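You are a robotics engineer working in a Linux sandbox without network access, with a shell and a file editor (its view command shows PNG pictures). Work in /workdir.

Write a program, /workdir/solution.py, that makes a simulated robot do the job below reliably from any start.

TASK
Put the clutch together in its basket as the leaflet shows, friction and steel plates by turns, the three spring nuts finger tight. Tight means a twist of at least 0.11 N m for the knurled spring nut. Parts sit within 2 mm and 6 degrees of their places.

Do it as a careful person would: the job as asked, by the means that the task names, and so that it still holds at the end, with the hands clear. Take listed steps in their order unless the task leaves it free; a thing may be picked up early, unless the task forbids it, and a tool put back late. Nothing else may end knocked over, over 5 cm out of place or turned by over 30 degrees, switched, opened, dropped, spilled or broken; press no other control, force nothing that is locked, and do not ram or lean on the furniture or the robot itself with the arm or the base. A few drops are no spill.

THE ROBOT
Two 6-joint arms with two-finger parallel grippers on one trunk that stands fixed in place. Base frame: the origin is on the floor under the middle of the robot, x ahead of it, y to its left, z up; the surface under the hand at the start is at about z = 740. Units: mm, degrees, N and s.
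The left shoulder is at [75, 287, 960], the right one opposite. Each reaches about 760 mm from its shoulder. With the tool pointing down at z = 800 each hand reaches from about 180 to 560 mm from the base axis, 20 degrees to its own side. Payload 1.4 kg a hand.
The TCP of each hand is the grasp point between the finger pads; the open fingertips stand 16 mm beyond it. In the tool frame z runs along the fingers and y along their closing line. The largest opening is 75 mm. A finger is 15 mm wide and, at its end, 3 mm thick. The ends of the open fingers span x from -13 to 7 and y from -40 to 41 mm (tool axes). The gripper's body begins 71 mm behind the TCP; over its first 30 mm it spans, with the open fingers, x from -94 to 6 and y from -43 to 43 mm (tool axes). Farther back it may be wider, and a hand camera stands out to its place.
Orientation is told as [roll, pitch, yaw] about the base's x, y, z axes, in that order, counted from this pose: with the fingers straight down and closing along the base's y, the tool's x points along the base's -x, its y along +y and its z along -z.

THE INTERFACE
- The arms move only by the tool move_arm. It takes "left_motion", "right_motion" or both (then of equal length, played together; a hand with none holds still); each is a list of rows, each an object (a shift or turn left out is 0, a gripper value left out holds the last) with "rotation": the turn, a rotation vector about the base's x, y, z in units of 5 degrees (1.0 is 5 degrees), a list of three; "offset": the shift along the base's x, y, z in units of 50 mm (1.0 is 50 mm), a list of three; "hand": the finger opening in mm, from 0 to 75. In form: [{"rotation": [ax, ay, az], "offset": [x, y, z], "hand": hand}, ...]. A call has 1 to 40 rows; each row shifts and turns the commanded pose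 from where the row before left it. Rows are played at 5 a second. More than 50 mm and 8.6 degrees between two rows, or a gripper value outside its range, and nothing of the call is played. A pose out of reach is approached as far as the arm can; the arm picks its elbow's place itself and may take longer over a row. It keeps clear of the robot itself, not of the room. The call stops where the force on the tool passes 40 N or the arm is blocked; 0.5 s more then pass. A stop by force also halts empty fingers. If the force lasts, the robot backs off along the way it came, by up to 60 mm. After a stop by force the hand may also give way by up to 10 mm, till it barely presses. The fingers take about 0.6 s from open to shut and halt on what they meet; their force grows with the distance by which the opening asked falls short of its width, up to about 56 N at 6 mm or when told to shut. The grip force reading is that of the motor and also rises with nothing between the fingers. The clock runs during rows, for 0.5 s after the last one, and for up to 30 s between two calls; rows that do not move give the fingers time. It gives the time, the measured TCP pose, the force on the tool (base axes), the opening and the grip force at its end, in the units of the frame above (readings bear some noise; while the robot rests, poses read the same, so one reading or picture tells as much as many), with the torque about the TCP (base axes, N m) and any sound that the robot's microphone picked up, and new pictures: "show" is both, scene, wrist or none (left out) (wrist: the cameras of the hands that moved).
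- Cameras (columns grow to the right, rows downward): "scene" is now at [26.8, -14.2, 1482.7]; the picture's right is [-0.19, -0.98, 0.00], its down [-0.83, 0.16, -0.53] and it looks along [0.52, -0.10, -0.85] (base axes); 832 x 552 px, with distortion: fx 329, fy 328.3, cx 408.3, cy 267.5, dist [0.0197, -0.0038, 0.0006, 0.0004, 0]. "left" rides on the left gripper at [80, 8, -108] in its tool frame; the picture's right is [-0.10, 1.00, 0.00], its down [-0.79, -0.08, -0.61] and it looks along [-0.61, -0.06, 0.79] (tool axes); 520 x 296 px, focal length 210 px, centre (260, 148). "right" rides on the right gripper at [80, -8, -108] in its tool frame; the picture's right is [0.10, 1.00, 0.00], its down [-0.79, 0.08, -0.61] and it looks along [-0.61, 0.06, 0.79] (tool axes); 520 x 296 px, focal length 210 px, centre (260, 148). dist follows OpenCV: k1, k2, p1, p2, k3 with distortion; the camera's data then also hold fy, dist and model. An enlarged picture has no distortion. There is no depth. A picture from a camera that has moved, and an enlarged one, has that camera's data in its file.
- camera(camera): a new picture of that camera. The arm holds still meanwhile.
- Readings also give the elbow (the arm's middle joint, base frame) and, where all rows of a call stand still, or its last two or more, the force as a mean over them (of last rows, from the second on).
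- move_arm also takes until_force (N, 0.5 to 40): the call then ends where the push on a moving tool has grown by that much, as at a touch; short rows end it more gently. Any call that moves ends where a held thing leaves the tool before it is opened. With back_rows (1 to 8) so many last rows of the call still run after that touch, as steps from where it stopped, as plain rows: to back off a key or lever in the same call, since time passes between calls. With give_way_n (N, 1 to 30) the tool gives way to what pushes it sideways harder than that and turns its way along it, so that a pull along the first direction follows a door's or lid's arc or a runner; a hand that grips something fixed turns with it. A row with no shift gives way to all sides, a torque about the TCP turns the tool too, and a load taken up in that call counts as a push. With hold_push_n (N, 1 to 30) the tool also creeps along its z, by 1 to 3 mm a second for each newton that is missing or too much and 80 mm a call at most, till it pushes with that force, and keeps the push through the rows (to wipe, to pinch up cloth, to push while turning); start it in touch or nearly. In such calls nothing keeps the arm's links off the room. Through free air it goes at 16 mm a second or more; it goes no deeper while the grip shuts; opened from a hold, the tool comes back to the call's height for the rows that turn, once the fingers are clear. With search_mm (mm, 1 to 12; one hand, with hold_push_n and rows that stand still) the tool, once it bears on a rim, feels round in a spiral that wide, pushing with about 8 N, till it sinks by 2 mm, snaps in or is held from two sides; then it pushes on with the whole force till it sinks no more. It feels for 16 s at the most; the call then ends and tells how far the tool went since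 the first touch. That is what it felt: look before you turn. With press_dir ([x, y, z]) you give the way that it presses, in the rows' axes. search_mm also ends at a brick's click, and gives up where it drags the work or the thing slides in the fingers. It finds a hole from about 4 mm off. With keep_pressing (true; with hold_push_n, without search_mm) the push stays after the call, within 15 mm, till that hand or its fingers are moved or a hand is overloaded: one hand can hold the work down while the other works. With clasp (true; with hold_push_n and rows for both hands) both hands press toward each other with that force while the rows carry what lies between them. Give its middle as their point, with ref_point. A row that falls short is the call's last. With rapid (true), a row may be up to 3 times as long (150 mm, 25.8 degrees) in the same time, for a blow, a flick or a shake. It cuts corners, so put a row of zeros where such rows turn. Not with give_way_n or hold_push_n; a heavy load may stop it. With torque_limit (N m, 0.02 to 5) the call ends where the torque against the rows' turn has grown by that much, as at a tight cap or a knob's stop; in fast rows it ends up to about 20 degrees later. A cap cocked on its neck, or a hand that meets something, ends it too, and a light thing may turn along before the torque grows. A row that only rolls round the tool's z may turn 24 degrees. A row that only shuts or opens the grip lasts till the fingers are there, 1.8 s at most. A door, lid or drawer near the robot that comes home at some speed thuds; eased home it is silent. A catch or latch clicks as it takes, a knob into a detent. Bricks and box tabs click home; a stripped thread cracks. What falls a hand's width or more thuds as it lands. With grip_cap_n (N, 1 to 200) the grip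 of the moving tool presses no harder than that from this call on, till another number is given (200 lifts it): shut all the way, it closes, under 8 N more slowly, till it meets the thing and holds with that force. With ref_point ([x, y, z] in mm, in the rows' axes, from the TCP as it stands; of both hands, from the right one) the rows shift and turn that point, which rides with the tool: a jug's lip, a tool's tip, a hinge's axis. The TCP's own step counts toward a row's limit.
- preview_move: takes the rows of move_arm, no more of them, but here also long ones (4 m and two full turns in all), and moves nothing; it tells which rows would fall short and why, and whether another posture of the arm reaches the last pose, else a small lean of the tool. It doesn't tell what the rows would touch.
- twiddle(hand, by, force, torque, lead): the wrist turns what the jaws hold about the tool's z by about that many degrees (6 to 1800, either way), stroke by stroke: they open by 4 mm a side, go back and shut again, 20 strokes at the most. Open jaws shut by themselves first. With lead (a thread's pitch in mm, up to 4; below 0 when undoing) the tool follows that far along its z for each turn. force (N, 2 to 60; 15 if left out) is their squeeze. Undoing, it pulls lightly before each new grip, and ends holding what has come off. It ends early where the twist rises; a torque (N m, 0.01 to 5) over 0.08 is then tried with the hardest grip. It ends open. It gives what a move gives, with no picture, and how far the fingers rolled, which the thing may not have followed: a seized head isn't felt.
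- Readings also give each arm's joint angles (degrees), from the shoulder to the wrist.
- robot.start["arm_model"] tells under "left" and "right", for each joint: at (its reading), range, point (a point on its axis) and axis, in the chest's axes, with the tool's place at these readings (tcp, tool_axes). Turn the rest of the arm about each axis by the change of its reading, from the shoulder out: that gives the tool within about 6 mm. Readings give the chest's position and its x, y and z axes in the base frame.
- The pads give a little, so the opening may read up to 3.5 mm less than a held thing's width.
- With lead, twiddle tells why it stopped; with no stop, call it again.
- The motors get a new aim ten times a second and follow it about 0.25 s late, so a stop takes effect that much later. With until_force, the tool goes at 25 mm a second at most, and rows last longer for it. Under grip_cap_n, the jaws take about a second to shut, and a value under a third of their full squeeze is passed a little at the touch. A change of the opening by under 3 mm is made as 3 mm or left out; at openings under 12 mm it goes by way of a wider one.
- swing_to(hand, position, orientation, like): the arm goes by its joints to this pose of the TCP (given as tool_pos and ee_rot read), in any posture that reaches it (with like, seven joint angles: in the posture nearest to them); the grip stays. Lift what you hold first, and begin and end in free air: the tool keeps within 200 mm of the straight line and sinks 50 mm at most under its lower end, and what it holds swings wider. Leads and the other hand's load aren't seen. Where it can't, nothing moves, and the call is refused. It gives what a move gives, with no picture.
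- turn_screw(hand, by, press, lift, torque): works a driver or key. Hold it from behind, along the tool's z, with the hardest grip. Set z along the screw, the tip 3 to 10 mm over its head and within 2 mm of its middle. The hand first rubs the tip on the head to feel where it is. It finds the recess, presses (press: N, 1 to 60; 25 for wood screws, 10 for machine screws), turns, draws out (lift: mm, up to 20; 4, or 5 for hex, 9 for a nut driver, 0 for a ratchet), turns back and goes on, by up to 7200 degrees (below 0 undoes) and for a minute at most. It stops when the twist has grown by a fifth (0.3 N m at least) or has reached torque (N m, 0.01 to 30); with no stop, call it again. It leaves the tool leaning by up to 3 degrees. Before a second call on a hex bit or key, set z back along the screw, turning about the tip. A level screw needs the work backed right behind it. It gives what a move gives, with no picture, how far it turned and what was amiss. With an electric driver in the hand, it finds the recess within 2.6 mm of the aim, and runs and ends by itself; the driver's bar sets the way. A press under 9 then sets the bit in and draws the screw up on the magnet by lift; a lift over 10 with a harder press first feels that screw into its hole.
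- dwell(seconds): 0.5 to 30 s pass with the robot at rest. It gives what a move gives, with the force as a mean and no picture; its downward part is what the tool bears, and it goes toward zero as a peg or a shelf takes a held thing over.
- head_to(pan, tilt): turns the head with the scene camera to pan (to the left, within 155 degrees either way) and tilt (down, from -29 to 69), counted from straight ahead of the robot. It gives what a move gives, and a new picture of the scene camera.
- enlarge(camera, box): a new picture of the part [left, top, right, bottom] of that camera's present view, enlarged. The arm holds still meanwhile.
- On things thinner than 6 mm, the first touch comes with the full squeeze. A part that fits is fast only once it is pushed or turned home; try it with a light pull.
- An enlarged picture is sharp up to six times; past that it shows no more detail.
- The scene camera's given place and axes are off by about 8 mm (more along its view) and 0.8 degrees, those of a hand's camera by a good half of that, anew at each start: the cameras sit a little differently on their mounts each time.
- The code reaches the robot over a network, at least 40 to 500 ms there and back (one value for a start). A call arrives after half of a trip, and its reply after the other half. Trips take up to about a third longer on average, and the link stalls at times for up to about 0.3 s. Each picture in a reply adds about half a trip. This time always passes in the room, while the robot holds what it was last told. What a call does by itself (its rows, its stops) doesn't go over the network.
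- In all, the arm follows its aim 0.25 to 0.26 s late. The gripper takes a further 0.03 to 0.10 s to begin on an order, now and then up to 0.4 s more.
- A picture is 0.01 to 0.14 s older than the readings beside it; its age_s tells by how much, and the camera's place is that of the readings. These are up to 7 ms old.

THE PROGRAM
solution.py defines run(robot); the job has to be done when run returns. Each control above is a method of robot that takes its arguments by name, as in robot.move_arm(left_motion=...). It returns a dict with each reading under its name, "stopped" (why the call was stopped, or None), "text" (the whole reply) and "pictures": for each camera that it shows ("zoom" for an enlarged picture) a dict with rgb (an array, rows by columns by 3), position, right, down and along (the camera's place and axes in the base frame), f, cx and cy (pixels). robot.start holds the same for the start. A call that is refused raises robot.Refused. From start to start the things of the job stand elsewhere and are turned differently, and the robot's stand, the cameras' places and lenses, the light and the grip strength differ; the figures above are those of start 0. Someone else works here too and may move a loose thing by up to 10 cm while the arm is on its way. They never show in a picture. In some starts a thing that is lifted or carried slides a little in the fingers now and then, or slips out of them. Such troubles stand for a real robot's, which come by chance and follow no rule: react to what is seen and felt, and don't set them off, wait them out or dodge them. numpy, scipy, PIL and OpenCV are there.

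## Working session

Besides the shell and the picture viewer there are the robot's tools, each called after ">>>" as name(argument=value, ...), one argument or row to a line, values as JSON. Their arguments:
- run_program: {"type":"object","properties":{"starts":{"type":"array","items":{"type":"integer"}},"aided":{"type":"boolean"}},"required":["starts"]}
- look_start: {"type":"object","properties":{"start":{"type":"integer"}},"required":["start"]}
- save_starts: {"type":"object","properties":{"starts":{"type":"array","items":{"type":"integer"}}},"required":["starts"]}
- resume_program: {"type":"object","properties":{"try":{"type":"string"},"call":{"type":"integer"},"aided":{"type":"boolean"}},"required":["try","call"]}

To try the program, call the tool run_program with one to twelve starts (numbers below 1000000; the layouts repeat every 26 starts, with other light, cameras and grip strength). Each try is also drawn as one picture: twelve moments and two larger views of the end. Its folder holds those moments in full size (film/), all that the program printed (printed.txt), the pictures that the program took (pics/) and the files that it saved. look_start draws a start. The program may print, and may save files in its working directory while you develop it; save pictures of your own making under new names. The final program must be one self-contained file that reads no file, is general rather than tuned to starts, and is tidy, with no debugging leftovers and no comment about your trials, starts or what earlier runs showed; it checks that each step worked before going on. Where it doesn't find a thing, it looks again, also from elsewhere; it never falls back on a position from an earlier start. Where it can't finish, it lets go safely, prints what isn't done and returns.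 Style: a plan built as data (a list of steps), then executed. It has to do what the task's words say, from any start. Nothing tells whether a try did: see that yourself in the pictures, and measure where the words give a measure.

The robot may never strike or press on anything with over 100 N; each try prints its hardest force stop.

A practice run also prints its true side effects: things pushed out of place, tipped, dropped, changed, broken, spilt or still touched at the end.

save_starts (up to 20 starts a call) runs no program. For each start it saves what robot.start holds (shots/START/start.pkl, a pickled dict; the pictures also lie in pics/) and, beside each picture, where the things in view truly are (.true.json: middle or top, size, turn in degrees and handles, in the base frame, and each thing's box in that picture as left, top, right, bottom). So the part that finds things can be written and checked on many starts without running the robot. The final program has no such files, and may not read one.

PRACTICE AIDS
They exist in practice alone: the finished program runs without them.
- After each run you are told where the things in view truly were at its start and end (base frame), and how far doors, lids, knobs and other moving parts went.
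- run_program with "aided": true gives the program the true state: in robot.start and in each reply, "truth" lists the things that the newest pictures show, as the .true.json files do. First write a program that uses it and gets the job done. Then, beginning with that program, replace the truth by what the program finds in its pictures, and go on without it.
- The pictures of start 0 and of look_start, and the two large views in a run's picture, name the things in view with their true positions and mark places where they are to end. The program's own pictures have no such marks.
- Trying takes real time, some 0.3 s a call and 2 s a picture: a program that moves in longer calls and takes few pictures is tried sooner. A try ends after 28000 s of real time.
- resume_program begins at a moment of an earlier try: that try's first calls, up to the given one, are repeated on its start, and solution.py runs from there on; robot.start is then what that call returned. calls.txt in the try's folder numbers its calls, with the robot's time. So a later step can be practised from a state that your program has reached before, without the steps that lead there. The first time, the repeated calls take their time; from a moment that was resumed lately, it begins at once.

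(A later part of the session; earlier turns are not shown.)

View /workdir/pics/a.png

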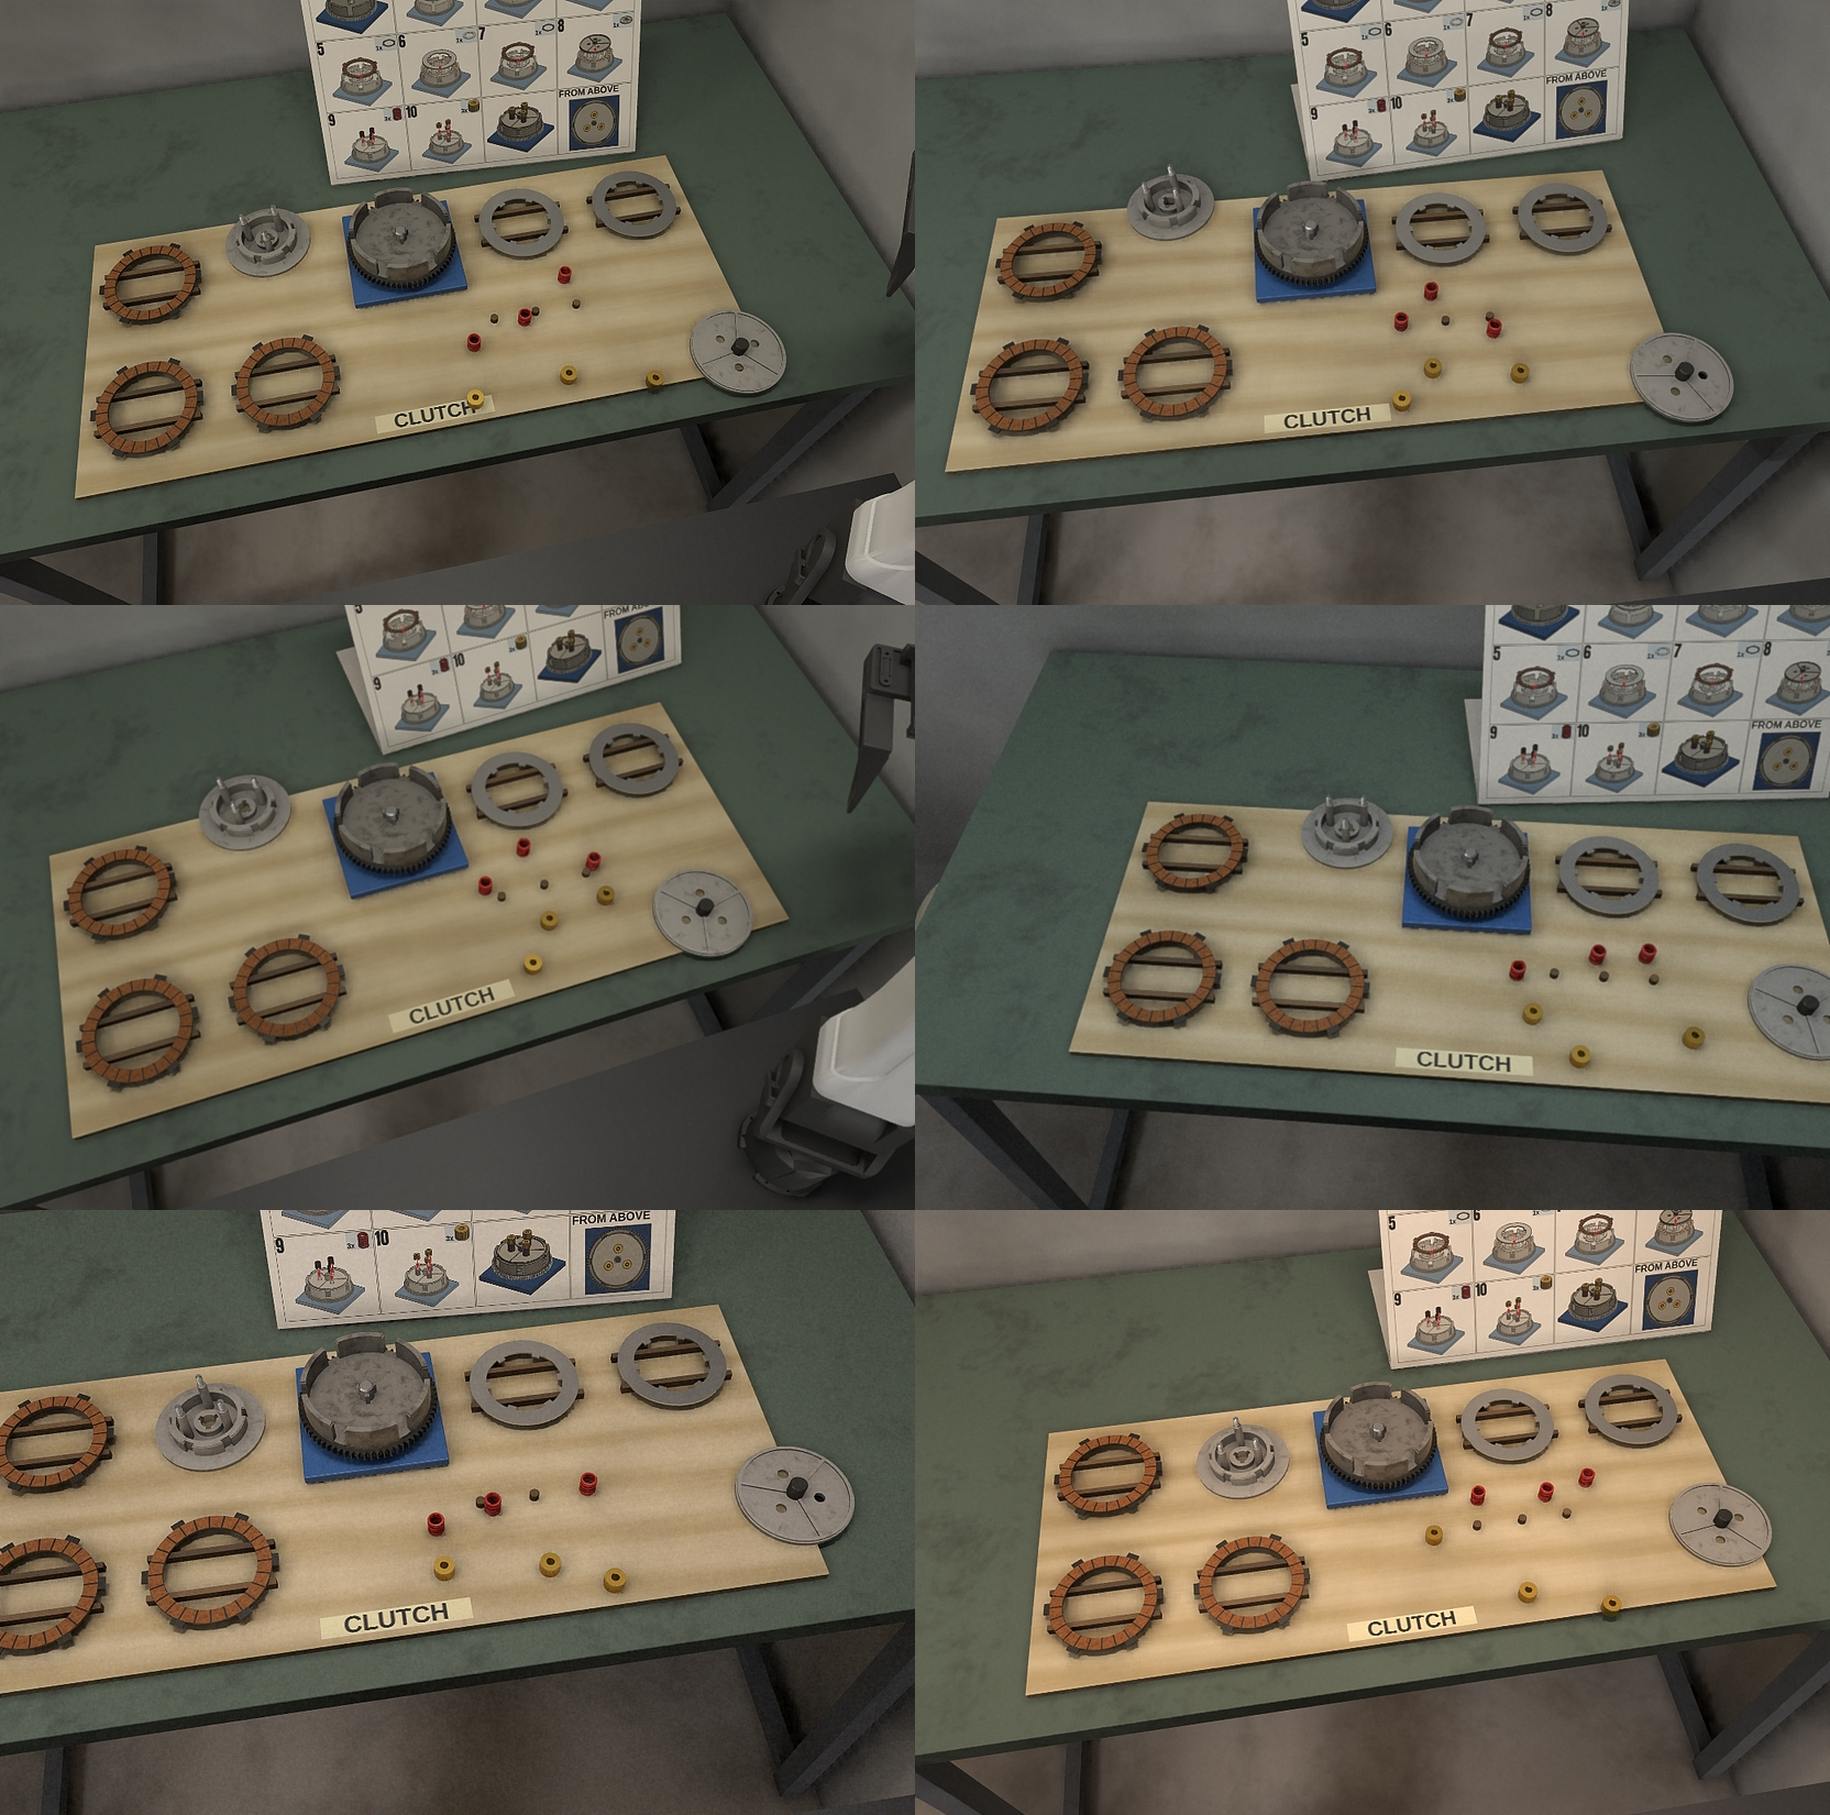

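```bash
cd /workdir && ls -la . src dev && wc -l src/*.py dev/*.py && cat src/a_geometry.py src/b_shapes.py
```

```text
.:
total 108
drwxr-xr-x  9 agent agent  4096 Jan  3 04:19 .
drwxr-xr-x 22 root  root   4096 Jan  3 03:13 ..
drwxr-xr-x  2 agent agent  4096 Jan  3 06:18 __pycache__
drwxr-xr-x  2 agent agent  4096 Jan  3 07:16 dev
-rw-r--r--  1 agent agent   727 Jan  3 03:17 dump.py
drwxr-xr-x  2 agent agent  4096 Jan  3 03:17 pics
drwxr-xr-x 27 agent agent  4096 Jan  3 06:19 runs
drwxr-xr-x 15 agent agent  4096 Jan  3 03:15 shots
-rw-r--r--  1 agent agent 65929 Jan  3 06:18 solution.py
drwxr-xr-x  2 agent agent  4096 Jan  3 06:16 src
drwxr-xr-x  3 agent agent  4096 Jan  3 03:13 start0

dev:
total 292
drwxr-xr-x 2 agent agent   4096 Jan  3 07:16 .
drwxr-xr-x 9 agent agent   4096 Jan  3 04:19 ..
-rw-r--r-- 1 agent agent    968 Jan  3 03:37 arm1.py
-rw-r--r-- 1 agent agent   1436 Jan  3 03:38 arm2.py
-rw-r--r-- 1 agent agent   1875 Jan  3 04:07 arm3.py
-rw-r--r-- 1 agent agent 130269 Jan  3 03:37 arm4.pkl
-rw-r--r-- 1 agent agent   2253 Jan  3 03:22 base.py
-rw-r--r-- 1 agent agent   4946 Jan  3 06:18 dbg.py
-rw-r--r-- 1 agent agent   1267 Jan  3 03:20 e1.py
-rw-r--r-- 1 agent agent   1458 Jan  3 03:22 e2.py
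-rw-r--r-- 1 agent agent   2113 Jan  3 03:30 e3.py
-rw-r--r-- 1 agent agent   1597 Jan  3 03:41 e4.py
-rw-r--r-- 1 agent agent   1400 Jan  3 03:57 e5.py
-rw-r--r-- 1 agent agent    253 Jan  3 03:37 env.py
-rw-r--r-- 1 agent agent   1173 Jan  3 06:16 feas.py
-rw-r--r-- 1 agent agent   2727 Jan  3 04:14 fing.py
-rw-r--r-- 1 agent agent   9749 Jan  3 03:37 fit.py
-rw-r--r-- 1 agent agent    368 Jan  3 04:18 gear.py
-rw-r--r-- 1 agent agent   1866 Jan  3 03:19 kin.py
-rw-r--r-- 1 agent agent   1119 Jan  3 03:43 m2.py
-rw-r--r-- 1 agent agent    773 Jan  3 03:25 meas0.py
-rw-r--r-- 1 agent agent   3659 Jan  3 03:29 meas1.py
-rwxr-xr-x 1 agent agent    173 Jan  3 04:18 mk.sh
-rw-r--r-- 1 agent agent    630 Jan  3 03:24 mont.py
-rw-r--r-- 1 agent agent   1269 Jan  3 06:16 off.py
-rw-r--r-- 1 agent agent    932 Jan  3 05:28 plot.py
-rw-r--r-- 1 agent agent   8829 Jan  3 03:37 shape.py
-rw-r--r-- 1 agent agent    282 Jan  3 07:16 sv.py
-rw-r--r-- 1 agent agent    876 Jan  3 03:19 t1.py
-rw-r--r-- 1 agent agent   3212 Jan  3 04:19 x1.py
-rw-r--r-- 1 agent agent   4058 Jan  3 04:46 x2.py
-rw-r--r-- 1 agent agent    795 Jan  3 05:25 x3.py
-rw-r--r-- 1 agent agent   1459 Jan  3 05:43 x4.py
-rw-r--r-- 1 agent agent   1997 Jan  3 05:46 x5.py
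-rw-r--r-- 1 agent agent   2927 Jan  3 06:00 x6.py
-rw-r--r-- 1 agent agent   5642 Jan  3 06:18 x7.py

src:
total 76
drwxr-xr-x 2 agent agent  4096 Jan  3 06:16 .
drwxr-xr-x 9 agent agent  4096 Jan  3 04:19 ..
-rw-r--r-- 1 agent agent  2570 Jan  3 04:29 a_geometry.py
-rw-r--r-- 1 agent agent 11641 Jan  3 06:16 b_shapes.py
-rw-r--r-- 1 agent agent  3200 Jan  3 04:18 c_belief.py
-rw-r--r-- 1 agent agent  9971 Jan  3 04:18 d_vision.py
-rw-r--r-- 1 agent agent 11030 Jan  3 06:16 e_arm.py
-rw-r--r-- 1 agent agent  3065 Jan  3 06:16 f_cell.py
-rw-r--r-- 1 agent agent  4559 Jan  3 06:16 g_plan.py
-rw-r--r-- 1 agent agent  7097 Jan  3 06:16 h_handle.py
-rw-r--r-- 1 agent agent  2208 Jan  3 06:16 i_nuts.py
    94 src/a_geometry.py
   217 src/b_shapes.py
    82 src/c_belief.py
   188 src/d_vision.py
   219 src/e_arm.py
    68 src/f_cell.py
    86 src/g_plan.py
   153 src/h_handle.py
    38 src/i_nuts.py
    16 dev/arm1.py
    22 dev/arm2.py
    28 dev/arm3.py
    46 dev/base.py
    97 dev/dbg.py
    25 dev/e1.py
    25 dev/e2.py
    38 dev/e3.py
    31 dev/e4.py
    34 dev/e5.py
     6 dev/env.py
    14 dev/feas.py
    47 dev/fing.py
   196 dev/fit.py
     4 dev/gear.py
    42 dev/kin.py
    21 dev/m2.py
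    14 dev/meas0.py
    58 dev/meas1.py
    12 dev/mont.py
    26 dev/off.py
    14 dev/plot.py
   146 dev/shape.py
     6 dev/sv.py
    19 dev/t1.py
    61 dev/x1.py
    67 dev/x2.py
    15 dev/x3.py
    24 dev/x4.py
    34 dev/x5.py
    47 dev/x6.py
    93 dev/x7.py
  2473 total
"""Puts the clutch together: hub, friction and steel plates by turns, pressure plate, springs, nuts.

Outlines of the parts are fitted to the pictures. Each fit feeds one joint estimate of where the parts lie and of how
the arms and cameras differ from their readings, and the hands are steered by that estimate.
Lengths are in mm and angles in degrees. A frame is a 4 x 4 matrix; a motion is six numbers, a shift and a turn.
"""
import collections
import functools
import itertools
import math

import cv2
import numpy as np
from numpy.linalg import inv, norm

DEG = math.pi / 180
UP = np.array([0.0, 0.0, 1.0])


# ---------------------------------------------------------------------------------------------------------- geometry

def unit(v):
    return v / (norm(v, axis=-1, keepdims=True) + 1e-12)


def wrap(angle, period=360.0):
    return (angle + period / 2) % period - period / 2


def polar(r, angle, z=0.0):
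    return np.array([r * math.cos(angle * DEG), r * math.sin(angle * DEG), z])


def bearing(v):
    return math.atan2(v[1], v[0]) / DEG


def rotation(turn):
    return cv2.Rodrigues(np.asarray(turn, float) * DEG)[0]


def frame(place=(0, 0, 0), axes=np.eye(3)):
    T = np.eye(4)
    T[:3, :3], T[:3, 3] = axes, place
    return T


def upright(place=(0, 0, 0), yaw=0.0):
    return frame(place, rotation(UP * yaw))


def put(T, points):
    return np.asarray(points, float) @ T[:3, :3].T + T[:3, 3]


def moved(T, motion):
    return frame(T[:3, 3] + motion[:3], rotation(motion[3:]) @ T[:3, :3])


def raised(T, height):
    return frame(T[:3, 3] + UP * height, T[:3, :3])


def gap(A, B):
    """The motion that takes frame A to frame B."""
    return np.r_[B[:3, 3] - A[:3, 3], cv2.Rodrigues(B[:3, :3] @ A[:3, :3].T)[0].ravel() / DEG]


def lean(T):
    return math.acos(np.clip(T[2, 2], -1, 1)) / DEG


def yaw_of(T):
    return bearing([T[0, 0] + T[1, 1], T[1, 0] - T[0, 1]])


def carried(rates, lever):
    """From the rates of motion of a frame, those of a point that rides on it at this lever."""
    return np.vstack([rates[:3] + np.cross(rates[3:].T, lever).T * DEG, rates[3:]])


def turned(axes, rates):
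    return np.vstack([axes @ rates[:3], axes @ rates[3:]])


def tool_axes(heading, tilt, roll=0.0):
    """The tool's axes when it leans out by tilt toward heading."""
    return rotation(UP * heading) @ rotation([0, -tilt, 0]) @ rotation([roll, 0, 0]) @ np.diag([-1.0, 1, -1])


def tool_angles(axes):
    R = axes @ np.diag([-1.0, 1, -1])
    return [bearing([R[2, 2], R[2, 1]]), -math.asin(R[2, 0]) / DEG, bearing(R[:, 0])]


# ------------------------------------------------------------------------------------------------------------ shapes

class Round:
    """An upright cylinder; with cut, a round hole."""

    def __init__(self, r, z0, z1, at=(0, 0, 0), cut=False):
        self.r, self.z0, self.z1, self.at, self.cut = r, z0, z1, np.array(at, float), cut

    def covers(self, x, y):
        return (x - self.at[0]) ** 2 + (y - self.at[1]) ** 2 < self.r ** 2

    def edges(self):
        n = int(20 + 3.2 * self.r)
        a = (np.arange(n) + 0.37) * 2 * math.pi / n
        out, along = np.c_[np.cos(a), np.sin(a), 0 * a], np.c_[-np.sin(a), np.cos(a), 0 * a]
        return [(self.at + self.r * out + z * UP, along) for z in (self.z0, self.z1)]


class Toothed(Round):
    """A round piece that hides things, but has no outline that can be fitted."""

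    def edges(self):
        return []


class Bar:
    """A box that runs outward at an angle; with cut, a slot."""

    def __init__(self, angle, r0, r1, width, z0, z1, cut=False, aside=0.0):
        self.u, self.v, self.aside = polar(1, angle), polar(1, angle + 90), aside
        self.r0, self.r1, self.half, self.z0, self.z1, self.cut = r0, r1, width / 2, z0, z1, cut

    def covers(self, x, y):
        u, v = x * self.u[0] + y * self.u[1], x * self.v[0] + y * self.v[1]
        return (u > self.r0) & (u < self.r1) & (np.abs(v - self.aside) < self.half)

    def edges(self):
        c = [r * self.u + (self.aside + side * self.half) * self.v
             for r, side in ((self.r0, -1), (self.r1, -1), (self.r1, 1), (self.r0, 1))]
        level = [line(c[i] + z * UP, c[i - 1] + z * UP) for i in range(4) for z in (self.z0, self.z1)]
        return level + [line(p + self.z0 * UP, p + self.z1 * UP) for p in c]


def line(a, b):
    """Points along a straight edge, with its direction at each."""
    n = int(1 + norm(b - a) / (1.2 if norm(b - a) < 30 else 2.5))
    return a + np.outer((np.arange(n) + 0.5) / n, b - a), np.tile(unit(b - a), (n, 1))


def jambs(angle, r, width, z0, z1):
    """The two upright edges where a slot cuts a round wall."""
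    feet = [polar(math.sqrt(r * r - width * width / 4), angle) + polar(s * width / 2, angle + 90) for s in (-1, 1)]
    return [line(p + z0 * UP, p + z1 * UP) for p in feet]


class Shape:
    """A part built of solids and cuts, standing on z = 0: its edges, and what it hides."""
    CELL, MARGINS = 0.25, (0.5, 1.5, 3.0, 6.0)

    def __init__(self, solids, more_edges=()):
        self.solids = solids
        points, along = (np.vstack(a) for a in zip(*[e for s in solids for e in s.edges()], *more_edges))
        across = unit(np.cross(along, np.where(np.abs(along[:, 2:]) > 0.5, [1.0, 0, 0], UP)))
        a = (np.arange(12)[:, None] + 0.5) * math.pi / 6
        around = across[:, None] * np.cos(a) + np.cross(along, across)[:, None] * np.sin(a)
        full = self.inside(points[:, None] + 0.2 * around)
        real = np.isin(full.sum(1), (2, 3, 4, 8, 9, 10))
        self.edges = points[real], along[real], unit((around * ~full[..., None]).sum(1))[real]
        self.size = np.abs(points[real, :2]).max() + 1 + self.MARGINS[-1]
        self.height = points[real, 2].max()
        grid = np.arange(-self.size, self.size, self.CELL) + self.CELL / 2
        x, y = np.meshgrid(grid, grid, indexing='ij')
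        self.low, self.high = np.full(x.shape, 1e3, 'f4'), np.full(x.shape, -1e3, 'f4')
        for s in solids:
            m = s.covers(x, y)
            if s.cut:
                self.high[m] = np.minimum(self.high[m], s.z0)
            else:
                self.high[m], self.low[m] = np.maximum(self.high[m], s.z1), np.minimum(self.low[m], s.z0)
        self.high[self.high <= self.low] = -1e3
        discs = [cv2.getStructuringElement(cv2.MORPH_ELLIPSE, (int(2 * m / self.CELL) + 1,) * 2) for m in self.MARGINS]
        self.roofs = np.array([cv2.dilate(self.high, disc) + m for disc, m in zip(discs, self.MARGINS)])

    def cell(self, c):
        return np.clip(((c + self.size) / self.CELL).astype(int), 0, len(self.low) - 1)

    def clearance(self, points):
        """The widest of the margins by which all these points can come down past the shape; 0 for none."""
        free = (points[:, 2] > self.roofs[:, self.cell(points[:, 0]), self.cell(points[:, 1])]).all(1)
        return max(np.array(self.MARGINS)[free], default=0.0)

    def inside(self, points):
        full = np.zeros(points.shape[:-1], bool)
        for s in self.solids:
            m = s.covers(points[..., 0], points[..., 1]) & (points[..., 2] > s.z0) & (points[..., 2] < s.z1)
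            full = full & ~m if s.cut else full | m
        return full

    def outline(self, eye):
        """Edge points with their directions and open sides, the flanks of round pieces as seen from eye included."""
        points, outward = [np.zeros((0, 3))], [np.zeros((0, 3))]
        for s in self.solids:
            if type(s) is Round and not s.cut and s.z1 - s.z0 > 2.5:
                d = (eye - s.at)[:2]
                for side in (-1, 1):
                    out = polar(1, bearing(d) + side * math.acos(min(1, s.r / norm(d))) / DEG)
                    points.append(line(s.at + s.r * out + s.z0 * UP, s.at + s.r * out + s.z1 * UP)[0])
                    outward.append(0 * points[-1] + out)
        points, outward = np.vstack(points), np.vstack(outward)
        real = self.inside(points - 0.2 * outward) & ~self.inside(points + 0.2 * outward)
        return [np.vstack([a, b[real]]) for a, b in zip(self.edges, (points, 0 * points + UP, outward))]

    def hides(self, points, eye):
        """Which of the points the shape hides from eye, both in its own frame."""
        box = [-self.size, -self.size, -0.1], [self.size, self.size, self.height]
        hidden, k, (x, y, z) = march(points, eye, box, 0.9)
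        i, j = self.cell(x), self.cell(y)
        hidden[k] = ((z > self.low[i, j]) & (z < self.high[i, j])).any(1)
        return hidden


def march(points, eye, box, step):
    """Samples the rays from the points to eye inside a box: a cleared flag per ray, those that enter, the samples."""
    way = unit(eye - points) + 1e-9
    a, b = (box[0] - points) / way, (box[1] - points) / way
    t0, t1 = np.maximum(np.minimum(a, b).max(1), 0.3), np.minimum(np.maximum(a, b).min(1), norm(eye - points, axis=1))
    k = np.flatnonzero(t1 > t0)
    t = np.minimum(t0[k, None] + np.arange(0, (t1 - t0)[k].max(initial=step), step), t1[k, None]).astype('f4')
    return np.zeros(len(points), bool), k, [points[k, c, None].astype('f4') + t * way[k, c, None].astype('f4') for c in range(3)]


class Fingers:
    """The two fingers in the tool frame, given by sections from the root to the tip."""
    Z, FRONT, BACK, INNER, OUTER = (-59, -11, 16), 7.0, (-74.7, -28.2, -5.1), (4.5, 0.6, 0.0), (27.3, 7.65, 2.9)

    def __init__(self):
        self.width = 75.0

    def corner(self, z, side, back, outer):
        x = np.interp(z, self.Z, self.BACK) if back else self.FRONT
        return np.array([x, side * (self.width / 2 + np.interp(z, self.Z, self.OUTER if outer else self.INNER)), z])

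    def outline(self, eye):
        edges = []
        for side in (-1, 1):
            edges.append(line(self.corner(16, side, False, False), self.corner(16, side, False, True)))
            for z0, z1 in ((16, -11), (-11, -35)):
                edges.append(line(self.corner(z0, side, False, True), self.corner(z1, side, False, True)))
                edges.append(line(*[self.corner(z, side, side * eye[1] < self.width / 2, False) for z in (z0, z1)]))
        points, along = (np.vstack(a) for a in zip(*edges))
        return points, along, 0 * points

    @classmethod
    @functools.lru_cache(maxsize=None)
    def skin(cls, width):
        """Points all over the fingers at an opening, and over the gripper's front and its camera."""
        points = list(itertools.product((7, -45, -94), np.arange(-60, 61, 8), (-60, -80, -100)))
        points += itertools.product((66, 80, 94), (-22, -11, 0, 11, 22), (-122, -108, -97))
        for z in np.r_[np.arange(16, -11, -1.5), np.arange(-11, -60, -4)]:
            back, inner, outer = (np.interp(z, cls.Z, a) for a in (cls.BACK, cls.INNER, cls.OUTER))
            ys = width / 2 + np.linspace(inner, outer, int(2 + (outer - inner) / 3))
            points += itertools.product(np.linspace(back, cls.FRONT, 7), np.r_[ys, -ys], [z])
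        return np.array(points, float)

    def inside(self, x, y, z, margin):
        y = np.abs(y) - self.width / 2
        finger = ((x > np.interp(z, self.Z, self.BACK) - margin) & (z < 16 + margin)
                  & (y > np.interp(z, self.Z, self.INNER) - margin) & (y < np.interp(z, self.Z, self.OUTER) + margin))
        return (x < self.FRONT + margin) & (finger | (z < self.Z[0]))

    def hides(self, points, eye):
        hidden, k, samples = march(points, eye, ([-95, -66, -150], [8, 66, 17]), 1.5)
        hidden[k] = self.inside(*samples, 0.7).any(1)
        return hidden


TIP = np.array([Fingers.FRONT, 0.0, Fingers.Z[-1]])
SIX, THREE = range(30, 390, 60), (0, 120, 240)
STUD_CIRCLE = 22.5

SHAPES = {
    'basket': Shape(
        [Round(60.15, 36, 59.1), Round(55, 36, 59.1, cut=True)]
        + [Bar(a, 50, 65, w, z0, z1, cut=True) for a in SIX for w, z0, z1 in ((13.2, 36, 57.2), (15.4, 57.2, 59.1))]
        + [Bar(0, -68, 68, 136, 0, 11.4), Toothed(68, 22, 32.3), Round(60.1, 32.4, 36), Round(7, 36, 50.4), Round(5.4, 50.4, 52)]
        + [Bar(a + 60, 5, 9.8, 4.1, 36, 47.1) for a in THREE],
        [e for a in SIX for r in (55, 60.15) for e in jambs(a, r, 13.2, 36, 57.2)]),
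    'hub': Shape(
        [Round(37, 4, 17), Round(36.05, 17, 18.25), Round(29.45, 4, 18.25, cut=True)]
        + [Bar(a, 33.05, 40, w, z0, z1, cut=True) for a in SIX for w, z0, z1 in ((9.1, 4, 17), (10.8, 17, 18.25))]
        + [Round(53, 0, 4), Round(14, 4, 11), Round(7.4, 0, 11, cut=True)]
        + [Bar(a + 60, 5, 10.25, 4.8, 0, 11, cut=True) for a in THREE]
        + [Round(r, z0, z1, polar(STUD_CIRCLE, a)) for a in THREE for r, z0, z1 in ((4.5, 4, 38.3), (2.9, 38.3, 50.3))],
        [e for a in SIX for e in jambs(a, 37, 9.1, 4, 17)]),
    'friction plate': Shape([Round(54, 0, 3.2), Round(41.5, 0, 3.2, cut=True)] + [Bar(a, 50, 59.9, 12.1, 0.6, 2.5) for a in SIX]),
    'steel plate': Shape([Round(54, 0, 1.9), Round(37.75, 0, 1.9, cut=True)] + [Bar(a, 33.75, 40, 8.15, 0, 1.9) for a in SIX]),
    'pressure plate': Shape(
        [Round(53.5, 0, 4.1), Round(52.3, 4.1, 6.2), Round(49.1, 4.1, 6.2, cut=True), Round(7.95, 4.1, 19.2)]
        + [Round(5.05, 0, 4.1, polar(STUD_CIRCLE, a), cut=True) for a in THREE] + [Bar(a + 60, 5, 51, 3, 4.1, 6.15) for a in THREE]),
    'rails': Shape([Bar(90, -58, 58, 6, 0, 9, aside=x) for x in (-20, 20)]),
    'spring': Shape([Round(7.5, 0, 20), Round(5.3, 0, 20, cut=True)]),
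    'nut': Shape([Round(9, 0, 13), Round(3.5, 0, 13, cut=True)]),
}


# Weight in N; the turn after which a part looks the same; the stations on its way in, as the height of its underside
# in the basket and how far its free side dips; the push, the reach and the twist with which it is worked in.
Kind = collections.namedtuple('Kind', 'weight period stations press reach twist')
KINDS = {
    'hub': Kind(1.7, 120, ((62, 0), (49, 0), (36, 0)), 1.5, 1.5, 2.0),
    'friction plate': Kind(0.3, 60, ((63.5, 2.5), (56, 2.5), (54.5, 0)), 1.2, 1.8, 1.3),
    'steel plate': Kind(0.7, 60, ((64, 3), (54.7, 6)), 1.2, 1.8, 1.5),
    'pressure plate': Kind(1.0, 120, ((90, 0), (76, 0), (70, 0)), 1.2, 1.5, 2.0),
    'spring': Kind(0.05, 15, ((90, 0), (76, 0), (69, 0)), 1.0, 1.5, 0.0),
    'nut': Kind(0.2, 15, ((90, 0), (84.3, 0)), 1.2, 2.2, 0.0),
}
```

```bash
cd /workdir && cat src/c_belief.py src/d_vision.py
```

```text
# ---------------------------------------------------------------------------------------------------- joint estimate

class Belief:
    """The joint uncertainty of all links, kept by a Kalman filter."""

    def __init__(self):
        self.cov, self.links = np.zeros((0, 0)), []

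    def admit(self, link, size):
        self.links.append(link)
        self.cov = np.pad(self.cov, (0, size))
        return slice(len(self.cov) - size, len(self.cov))

    def learn(self, camera, sightings):
        """Takes in sightings: (link, its frame in the camera's, the information and the pull of the picture on it)."""
        links, frames, informations, pulls = zip(*sightings)
        H = np.zeros((6 * len(links),) * 2)
        for i, information in enumerate(informations):
            H[6 * i:6 * i + 6, 6 * i:6 * i + 6] = information
        done = np.zeros(len(self.cov))
        for _ in range(3):
            now, rates = zip(*[link.seen_from(camera) for link in links])
            J = np.vstack(rates)
            off = np.concatenate([gap(a, b) for a, b in zip(frames, now)]) - J @ done
            gain = self.cov @ J.T @ inv(np.eye(len(H)) + H @ J @ self.cov @ J.T)
            step = gain @ (np.concatenate(pulls) - H @ off) - done
            for link in self.links:
                link.absorb(step[link.at])
            done += step
        self.cov = self.cov - gain @ H @ J @ self.cov
        self.cov = (self.cov + self.cov.T) / 2


class Link:
    """A frame that rides on a parent, at a place known up to sigma along and about its own axes."""

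    def __init__(self, belief, parent, local, sigma, shape=None):
        self.belief, self.shape = belief, shape
        self.at = belief.admit(self, len(sigma))
        self.hang(parent, local, sigma)

    def hang(self, parent, local, sigma):
        self.parent, self.local = parent, local
        self.loosen(sigma, keep=0.0)

    def loosen(self, sigma, keep=1.0):
        cov = self.belief.cov
        cov[self.at] *= keep
        cov[:, self.at] *= keep
        cov[self.at, self.at] += np.diag(np.square(sigma))

    def absorb(self, step):
        self.local = self.local @ moved(np.eye(4), step)

    def own_rates(self):
        return turned(self.local[:3, :3], np.eye(6))

    @property
    def T(self):
        return self.local if self.parent is None else self.parent.T @ self.local

    @property
    def place(self):
        return self.T[:3, 3]

    def state(self):
        """The frame, and its rates of motion with each unknown."""
        T, rates = self.parent.state() if self.parent else (np.eye(4), np.zeros((6, len(self.belief.cov))))
        rates = carried(rates, T[:3, :3] @ self.local[:3, 3])
        rates[:, self.at] = turned(T[:3, :3], self.own_rates())
        return T @ self.local, rates

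    def seen_from(self, other):
        (A, a), (B, b) = other.state(), self.state()
        return inv(A) @ B, turned(A[:3, :3].T, b - carried(a, B[:3, 3] - A[:3, 3]))

    def doubt(self, other):
        """How far the place relative to another link may be off, as a standard deviation."""
        J = self.seen_from(other)[1][:3]
        return math.sqrt(np.linalg.eigvalsh(J @ self.belief.cov @ J.T)[-1])


# ------------------------------------------------------------------------------------------------------------ vision

def told_frame(picture):
    u, _, v = np.linalg.svd(np.c_[picture['right'], picture['down'], picture['along']])
    return frame(picture['position'], u @ v)


class View:
    """A picture without distortion, and the edges in it."""

    def __init__(self, picture, camera):
        self.rgb, self.camera = picture['rgb'], camera
        self.image = cv2.GaussianBlur(np.sqrt(self.rgb.astype('f4') + 8) * 16, (0, 0), 0.9)
        self.f = np.array([picture['f'], picture.get('fy', picture['f'])])
        self.centre = np.array([picture['cx'], picture['cy']]) - 0.5
        self.maps = []

    def pixel(self, points):
        """Where points given in the camera's frame are shown."""
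        return self.centre + self.f * points[..., :2] / np.maximum(points[..., 2:], 1)

    def within(self, uv, margin):
        return ((uv > margin) & (uv < np.array(self.image.shape[1::-1]) - 1 - margin)).all(-1)

    def peaks(self, uv, normal, reach):
        """Offsets and strengths of the three clearest edges across each point."""
        s = np.arange(-reach - 2, reach + 3)
        total = 0
        for t in (-1.5, 0, 1.5):
            xy = ((uv + t * normal[:, ::-1] * [-1, 1])[:, None] + s[:, None] * normal[:, None]).astype('f4')
            total = total + cv2.remap(self.image, xy[..., 0], xy[..., 1], cv2.INTER_LINEAR, borderMode=cv2.BORDER_REPLICATE)
        slope = norm(total[:, 2:] - total[:, :-2], axis=2) / (6 * math.sqrt(3))
        a, b, c = slope[:, :-2], slope[:, 1:-1], slope[:, 2:]
        nearby = cv2.dilate(slope, np.ones((1, 9), 'u1'))[:, 1:-1]
        strength = np.where((b >= a) & (b > c) & (b > 0.3 * nearby) & (b > 1), b, 0)
        offset = s[2:-2] + np.clip(0.5 * (a - c) / np.minimum(a - 2 * b + c, -1e-6), -1, 1)
        k = np.argsort(-strength, axis=1)[:, :3]
        return np.take_along_axis(offset, k, 1), np.take_along_axis(strength, k, 1)

    def edge_maps(self):
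        """How clearly an edge runs through each place of the picture at half size, for eight directions."""
        if not self.maps:
            gx, gy = (cv2.Sobel(self.image, cv2.CV_32F, a, 1 - a) / 8 for a in (1, 0))
            xx, xy, yy = (gx * gx).mean(2), (gx * gy).mean(2), (gy * gy).mean(2)
            for i in range(8):
                c, s = math.cos(i * math.pi / 8), math.sin(i * math.pi / 8)
                g = np.maximum(c * c * xx + 2 * c * s * xy + s * s * yy, 0)
                m = cv2.GaussianBlur((g / (xx + yy + 1e-6)) ** 4 * g / (g + 6), (0, 0), 1.6)
                m = cv2.resize(m, None, fx=0.5, fy=0.5, interpolation=cv2.INTER_AREA)
                self.maps.append(m - 0.7 * cv2.blur(m, (15, 15)))
        return self.maps

    def slide(self, uv, normal, reach):
        """The mean edge score of these points for each shift within reach, and the shifts."""
        r = int(reach / 2) + 1
        way = np.round(np.arctan2(normal[:, 1], normal[:, 0]) / math.pi * 8).astype(int) % 8
        score = np.zeros((2 * r + 1, 2 * r + 1), 'f4')
        inside = self.within(uv, 0)
        for i, m in enumerate(self.edge_maps()):
            m = cv2.copyMakeBorder(m, r, r + 1, r, r + 1, cv2.BORDER_CONSTANT, value=0)
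            for u, v in np.round(uv[(way == i) & inside] / 2 - 0.25).astype(int):
                score += m[v:v + 2 * r + 1, u:u + 2 * r + 1]
        steps = 2.0 * np.arange(-r, r + 1)
        return score / max(inside.sum(), 0.7 * len(uv), 1), np.stack(np.meshgrid(steps, steps), -1)


class Fit:
    """Lays the outlines of some bodies onto a view. They move with z, which the belief holds to be standard normal."""
    FLOOR = np.diag([0.06, 0.06, 0.25, 0.15, 0.15, 0.15]) ** 2

    def __init__(self, view, bodies, screens=()):
        self.view, self.count = view, len(bodies)
        self.links = list(bodies) + [s for s in screens if s not in bodies]
        self.start, rates = zip(*[link.seen_from(view.camera) for link in self.links])
        cov = np.vstack(rates) @ view.camera.belief.cov @ np.vstack(rates[:self.count]).T
        spread, ways = np.linalg.eigh(cov[:6 * self.count])
        self.basis = (cov @ ways[:, spread > 1e-5] / np.sqrt(spread[spread > 1e-5])).reshape(len(self.links), 6, -1)
        self.z = np.zeros(self.basis.shape[2])
        self.seen, self.score = {}, 0.0

    def frame(self, i):
        return moved(self.start[i], self.basis[i] @ self.z)

    def select(self, most):
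        """Picks about so many edge points of each body that nothing hides."""
        frames = [self.frame(i) for i in range(len(self.links))]
        backs = [inv(T) for T in frames]
        self.seen = {}
        for i, body in enumerate(self.links[:self.count]):
            points, along, outward = body.shape.outline(backs[i][:3, 3])
            probes = put(frames[i], points + 0.35 * outward)
            k = np.flatnonzero(self.view.within(self.view.pixel(probes), 3) & (probes[:, 2] > 30))
            k = k[::1 + len(k) // (2 * most)]
            for link, back in zip(self.links, backs):
                if link is not body or outward.any():
                    k = k[~link.shape.hides(put(back, probes[k]), back[:3, 3])]
            if len(k) >= 12:
                self.seen[i] = points[k], along[k]

    def project(self, i):
        """The edge points of a body in the camera's frame and in the picture, and their normals there."""
        T = self.frame(i)
        points = put(T, self.seen[i][0])
        uv = self.view.pixel(points)
        along = self.view.pixel(points + 0.1 * self.seen[i][1] @ T[:3, :3].T) - uv
        return points, uv, unit(along[:, ::-1] * [1, -1])

    def rates(self, i, points, normal):
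        """How many pixels the points go along normal as the body moves."""
        n = normal * self.view.f / points[:, 2:]
        pull = np.c_[n, -(n * points[:, :2]).sum(1) / points[:, 2]]
        return np.c_[pull, np.cross(points - self.frame(i)[:3, 3], pull) * DEG]

    def match(self, i, sigma):
        """The information and the pull that the edges within about sigma pixels give, and how well each point matches."""
        points, uv, normal = self.project(i)
        offset, strength = self.view.peaks(uv, normal, int(2 * sigma + 2))
        weight = strength / (strength + 3) * np.exp(-offset ** 2 / (2 * sigma ** 2))
        best = np.arange(len(weight)), weight.argmax(1)
        J = self.rates(i, points, normal)
        weighted = J.T * weight[best] * 4 / (2 + sigma) ** 2
        return weighted @ J, weighted @ offset[best], weight[best]

    def refine(self, sigmas):
        for sigma in sigmas:
            H, g = np.eye(len(self.z)), -self.z
            for i in self.seen:
                information, pull, _ = self.match(i, sigma)
                H, g = H + self.basis[i].T @ information @ self.basis[i], g + self.basis[i].T @ pull
            self.z = self.z + np.linalg.solve(H, g)

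    def rate(self):
        matches = {self.links[i]: self.match(i, 0.9)[2] for i in self.seen}
        self.scores = {body: float(m.mean()) for body, m in matches.items()}
        self.score = float(np.concatenate(list(matches.values())).mean()) if matches else 0.0
        return self.score

    def guesses(self, tries):
        """Random draws of z, each slid to where its outline meets most edges; the best first."""
        rng, found = np.random.default_rng(0), []
        for attempt in range(tries):
            fresh = attempt <= tries / 2
            around = 0 * self.z if fresh else max(found, key=lambda f: f[0])[1]
            points = {i: self.project(i)[0] for i in self.seen}
            drift = np.array([np.vstack([self.rates(i, p, np.tile(axis, (len(p), 1))) @ self.basis[i]
                                         for i, p in points.items()]).mean(0) for axis in np.eye(2)])
            spread = drift @ drift.T + 4 * np.eye(2)
            follow = drift.T @ inv(spread)
            z = rng.normal(size=len(self.z)) * (0 if attempt == 0 else 1.1 if fresh else 0.5)
            self.z = z = around + z - follow @ drift @ z
            uv, normal = (np.vstack(a) for a in zip(*[self.project(i)[1:] for i in self.seen]))
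            thin = 1 + len(uv) // 350
            reach = min(130, 3.3 * math.sqrt(spread.diagonal().max())) if fresh else 12
            score, shift = self.view.slide(uv[::thin], normal[::thin], reach)
            whole = shift + drift @ z
            score = score * (1 - 0.012 * ((whole @ inv(spread)) * whole).sum(-1))
            k = np.unravel_index(score.argmax(), score.shape)
            found.append((float(score[k]), z + follow @ shift[k]))
        return [z for _, z in sorted(found, key=lambda f: -f[0])]

    def search(self):
        """Finds the best z and returns its score, from 0 to 1. The less is known, the more guesses are tried."""
        self.select(250)
        if not self.seen:
            return self.rate()
        play = max(norm(self.rates(i, *self.project(i)[::2]) @ self.basis[i], axis=1).mean() for i in self.seen)
        starts = [self.z] + (self.guesses(int(np.clip(2 * play, 6, 40)))[:1 if play < 4 else 3] if play > 1.5 else [])
        results = []
        for self.z in starts:
            self.select(300)
            self.refine((3, 3, 2, 2) if play > 3 else (2, 1.5))
            if play > 3:
                self.select(300)
            self.refine((1.5, 1.2, 1))
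            results.append((self.rate() - 0.001 * self.z @ self.z, self.z, self.seen))
        _, self.z, self.seen = max(results, key=lambda r: r[0])
        return self.rate()

    def commit(self):
        """Hands what the picture tells to the belief."""
        sightings = []
        for i in self.seen:
            information, pull, _ = self.match(i, 1.0)
            soften = inv(np.eye(6) + information @ self.FLOOR)
            sightings.append((self.links[i], self.frame(i), soften @ information, soften @ pull))
        self.view.camera.belief.learn(self.view.camera, sightings)
```

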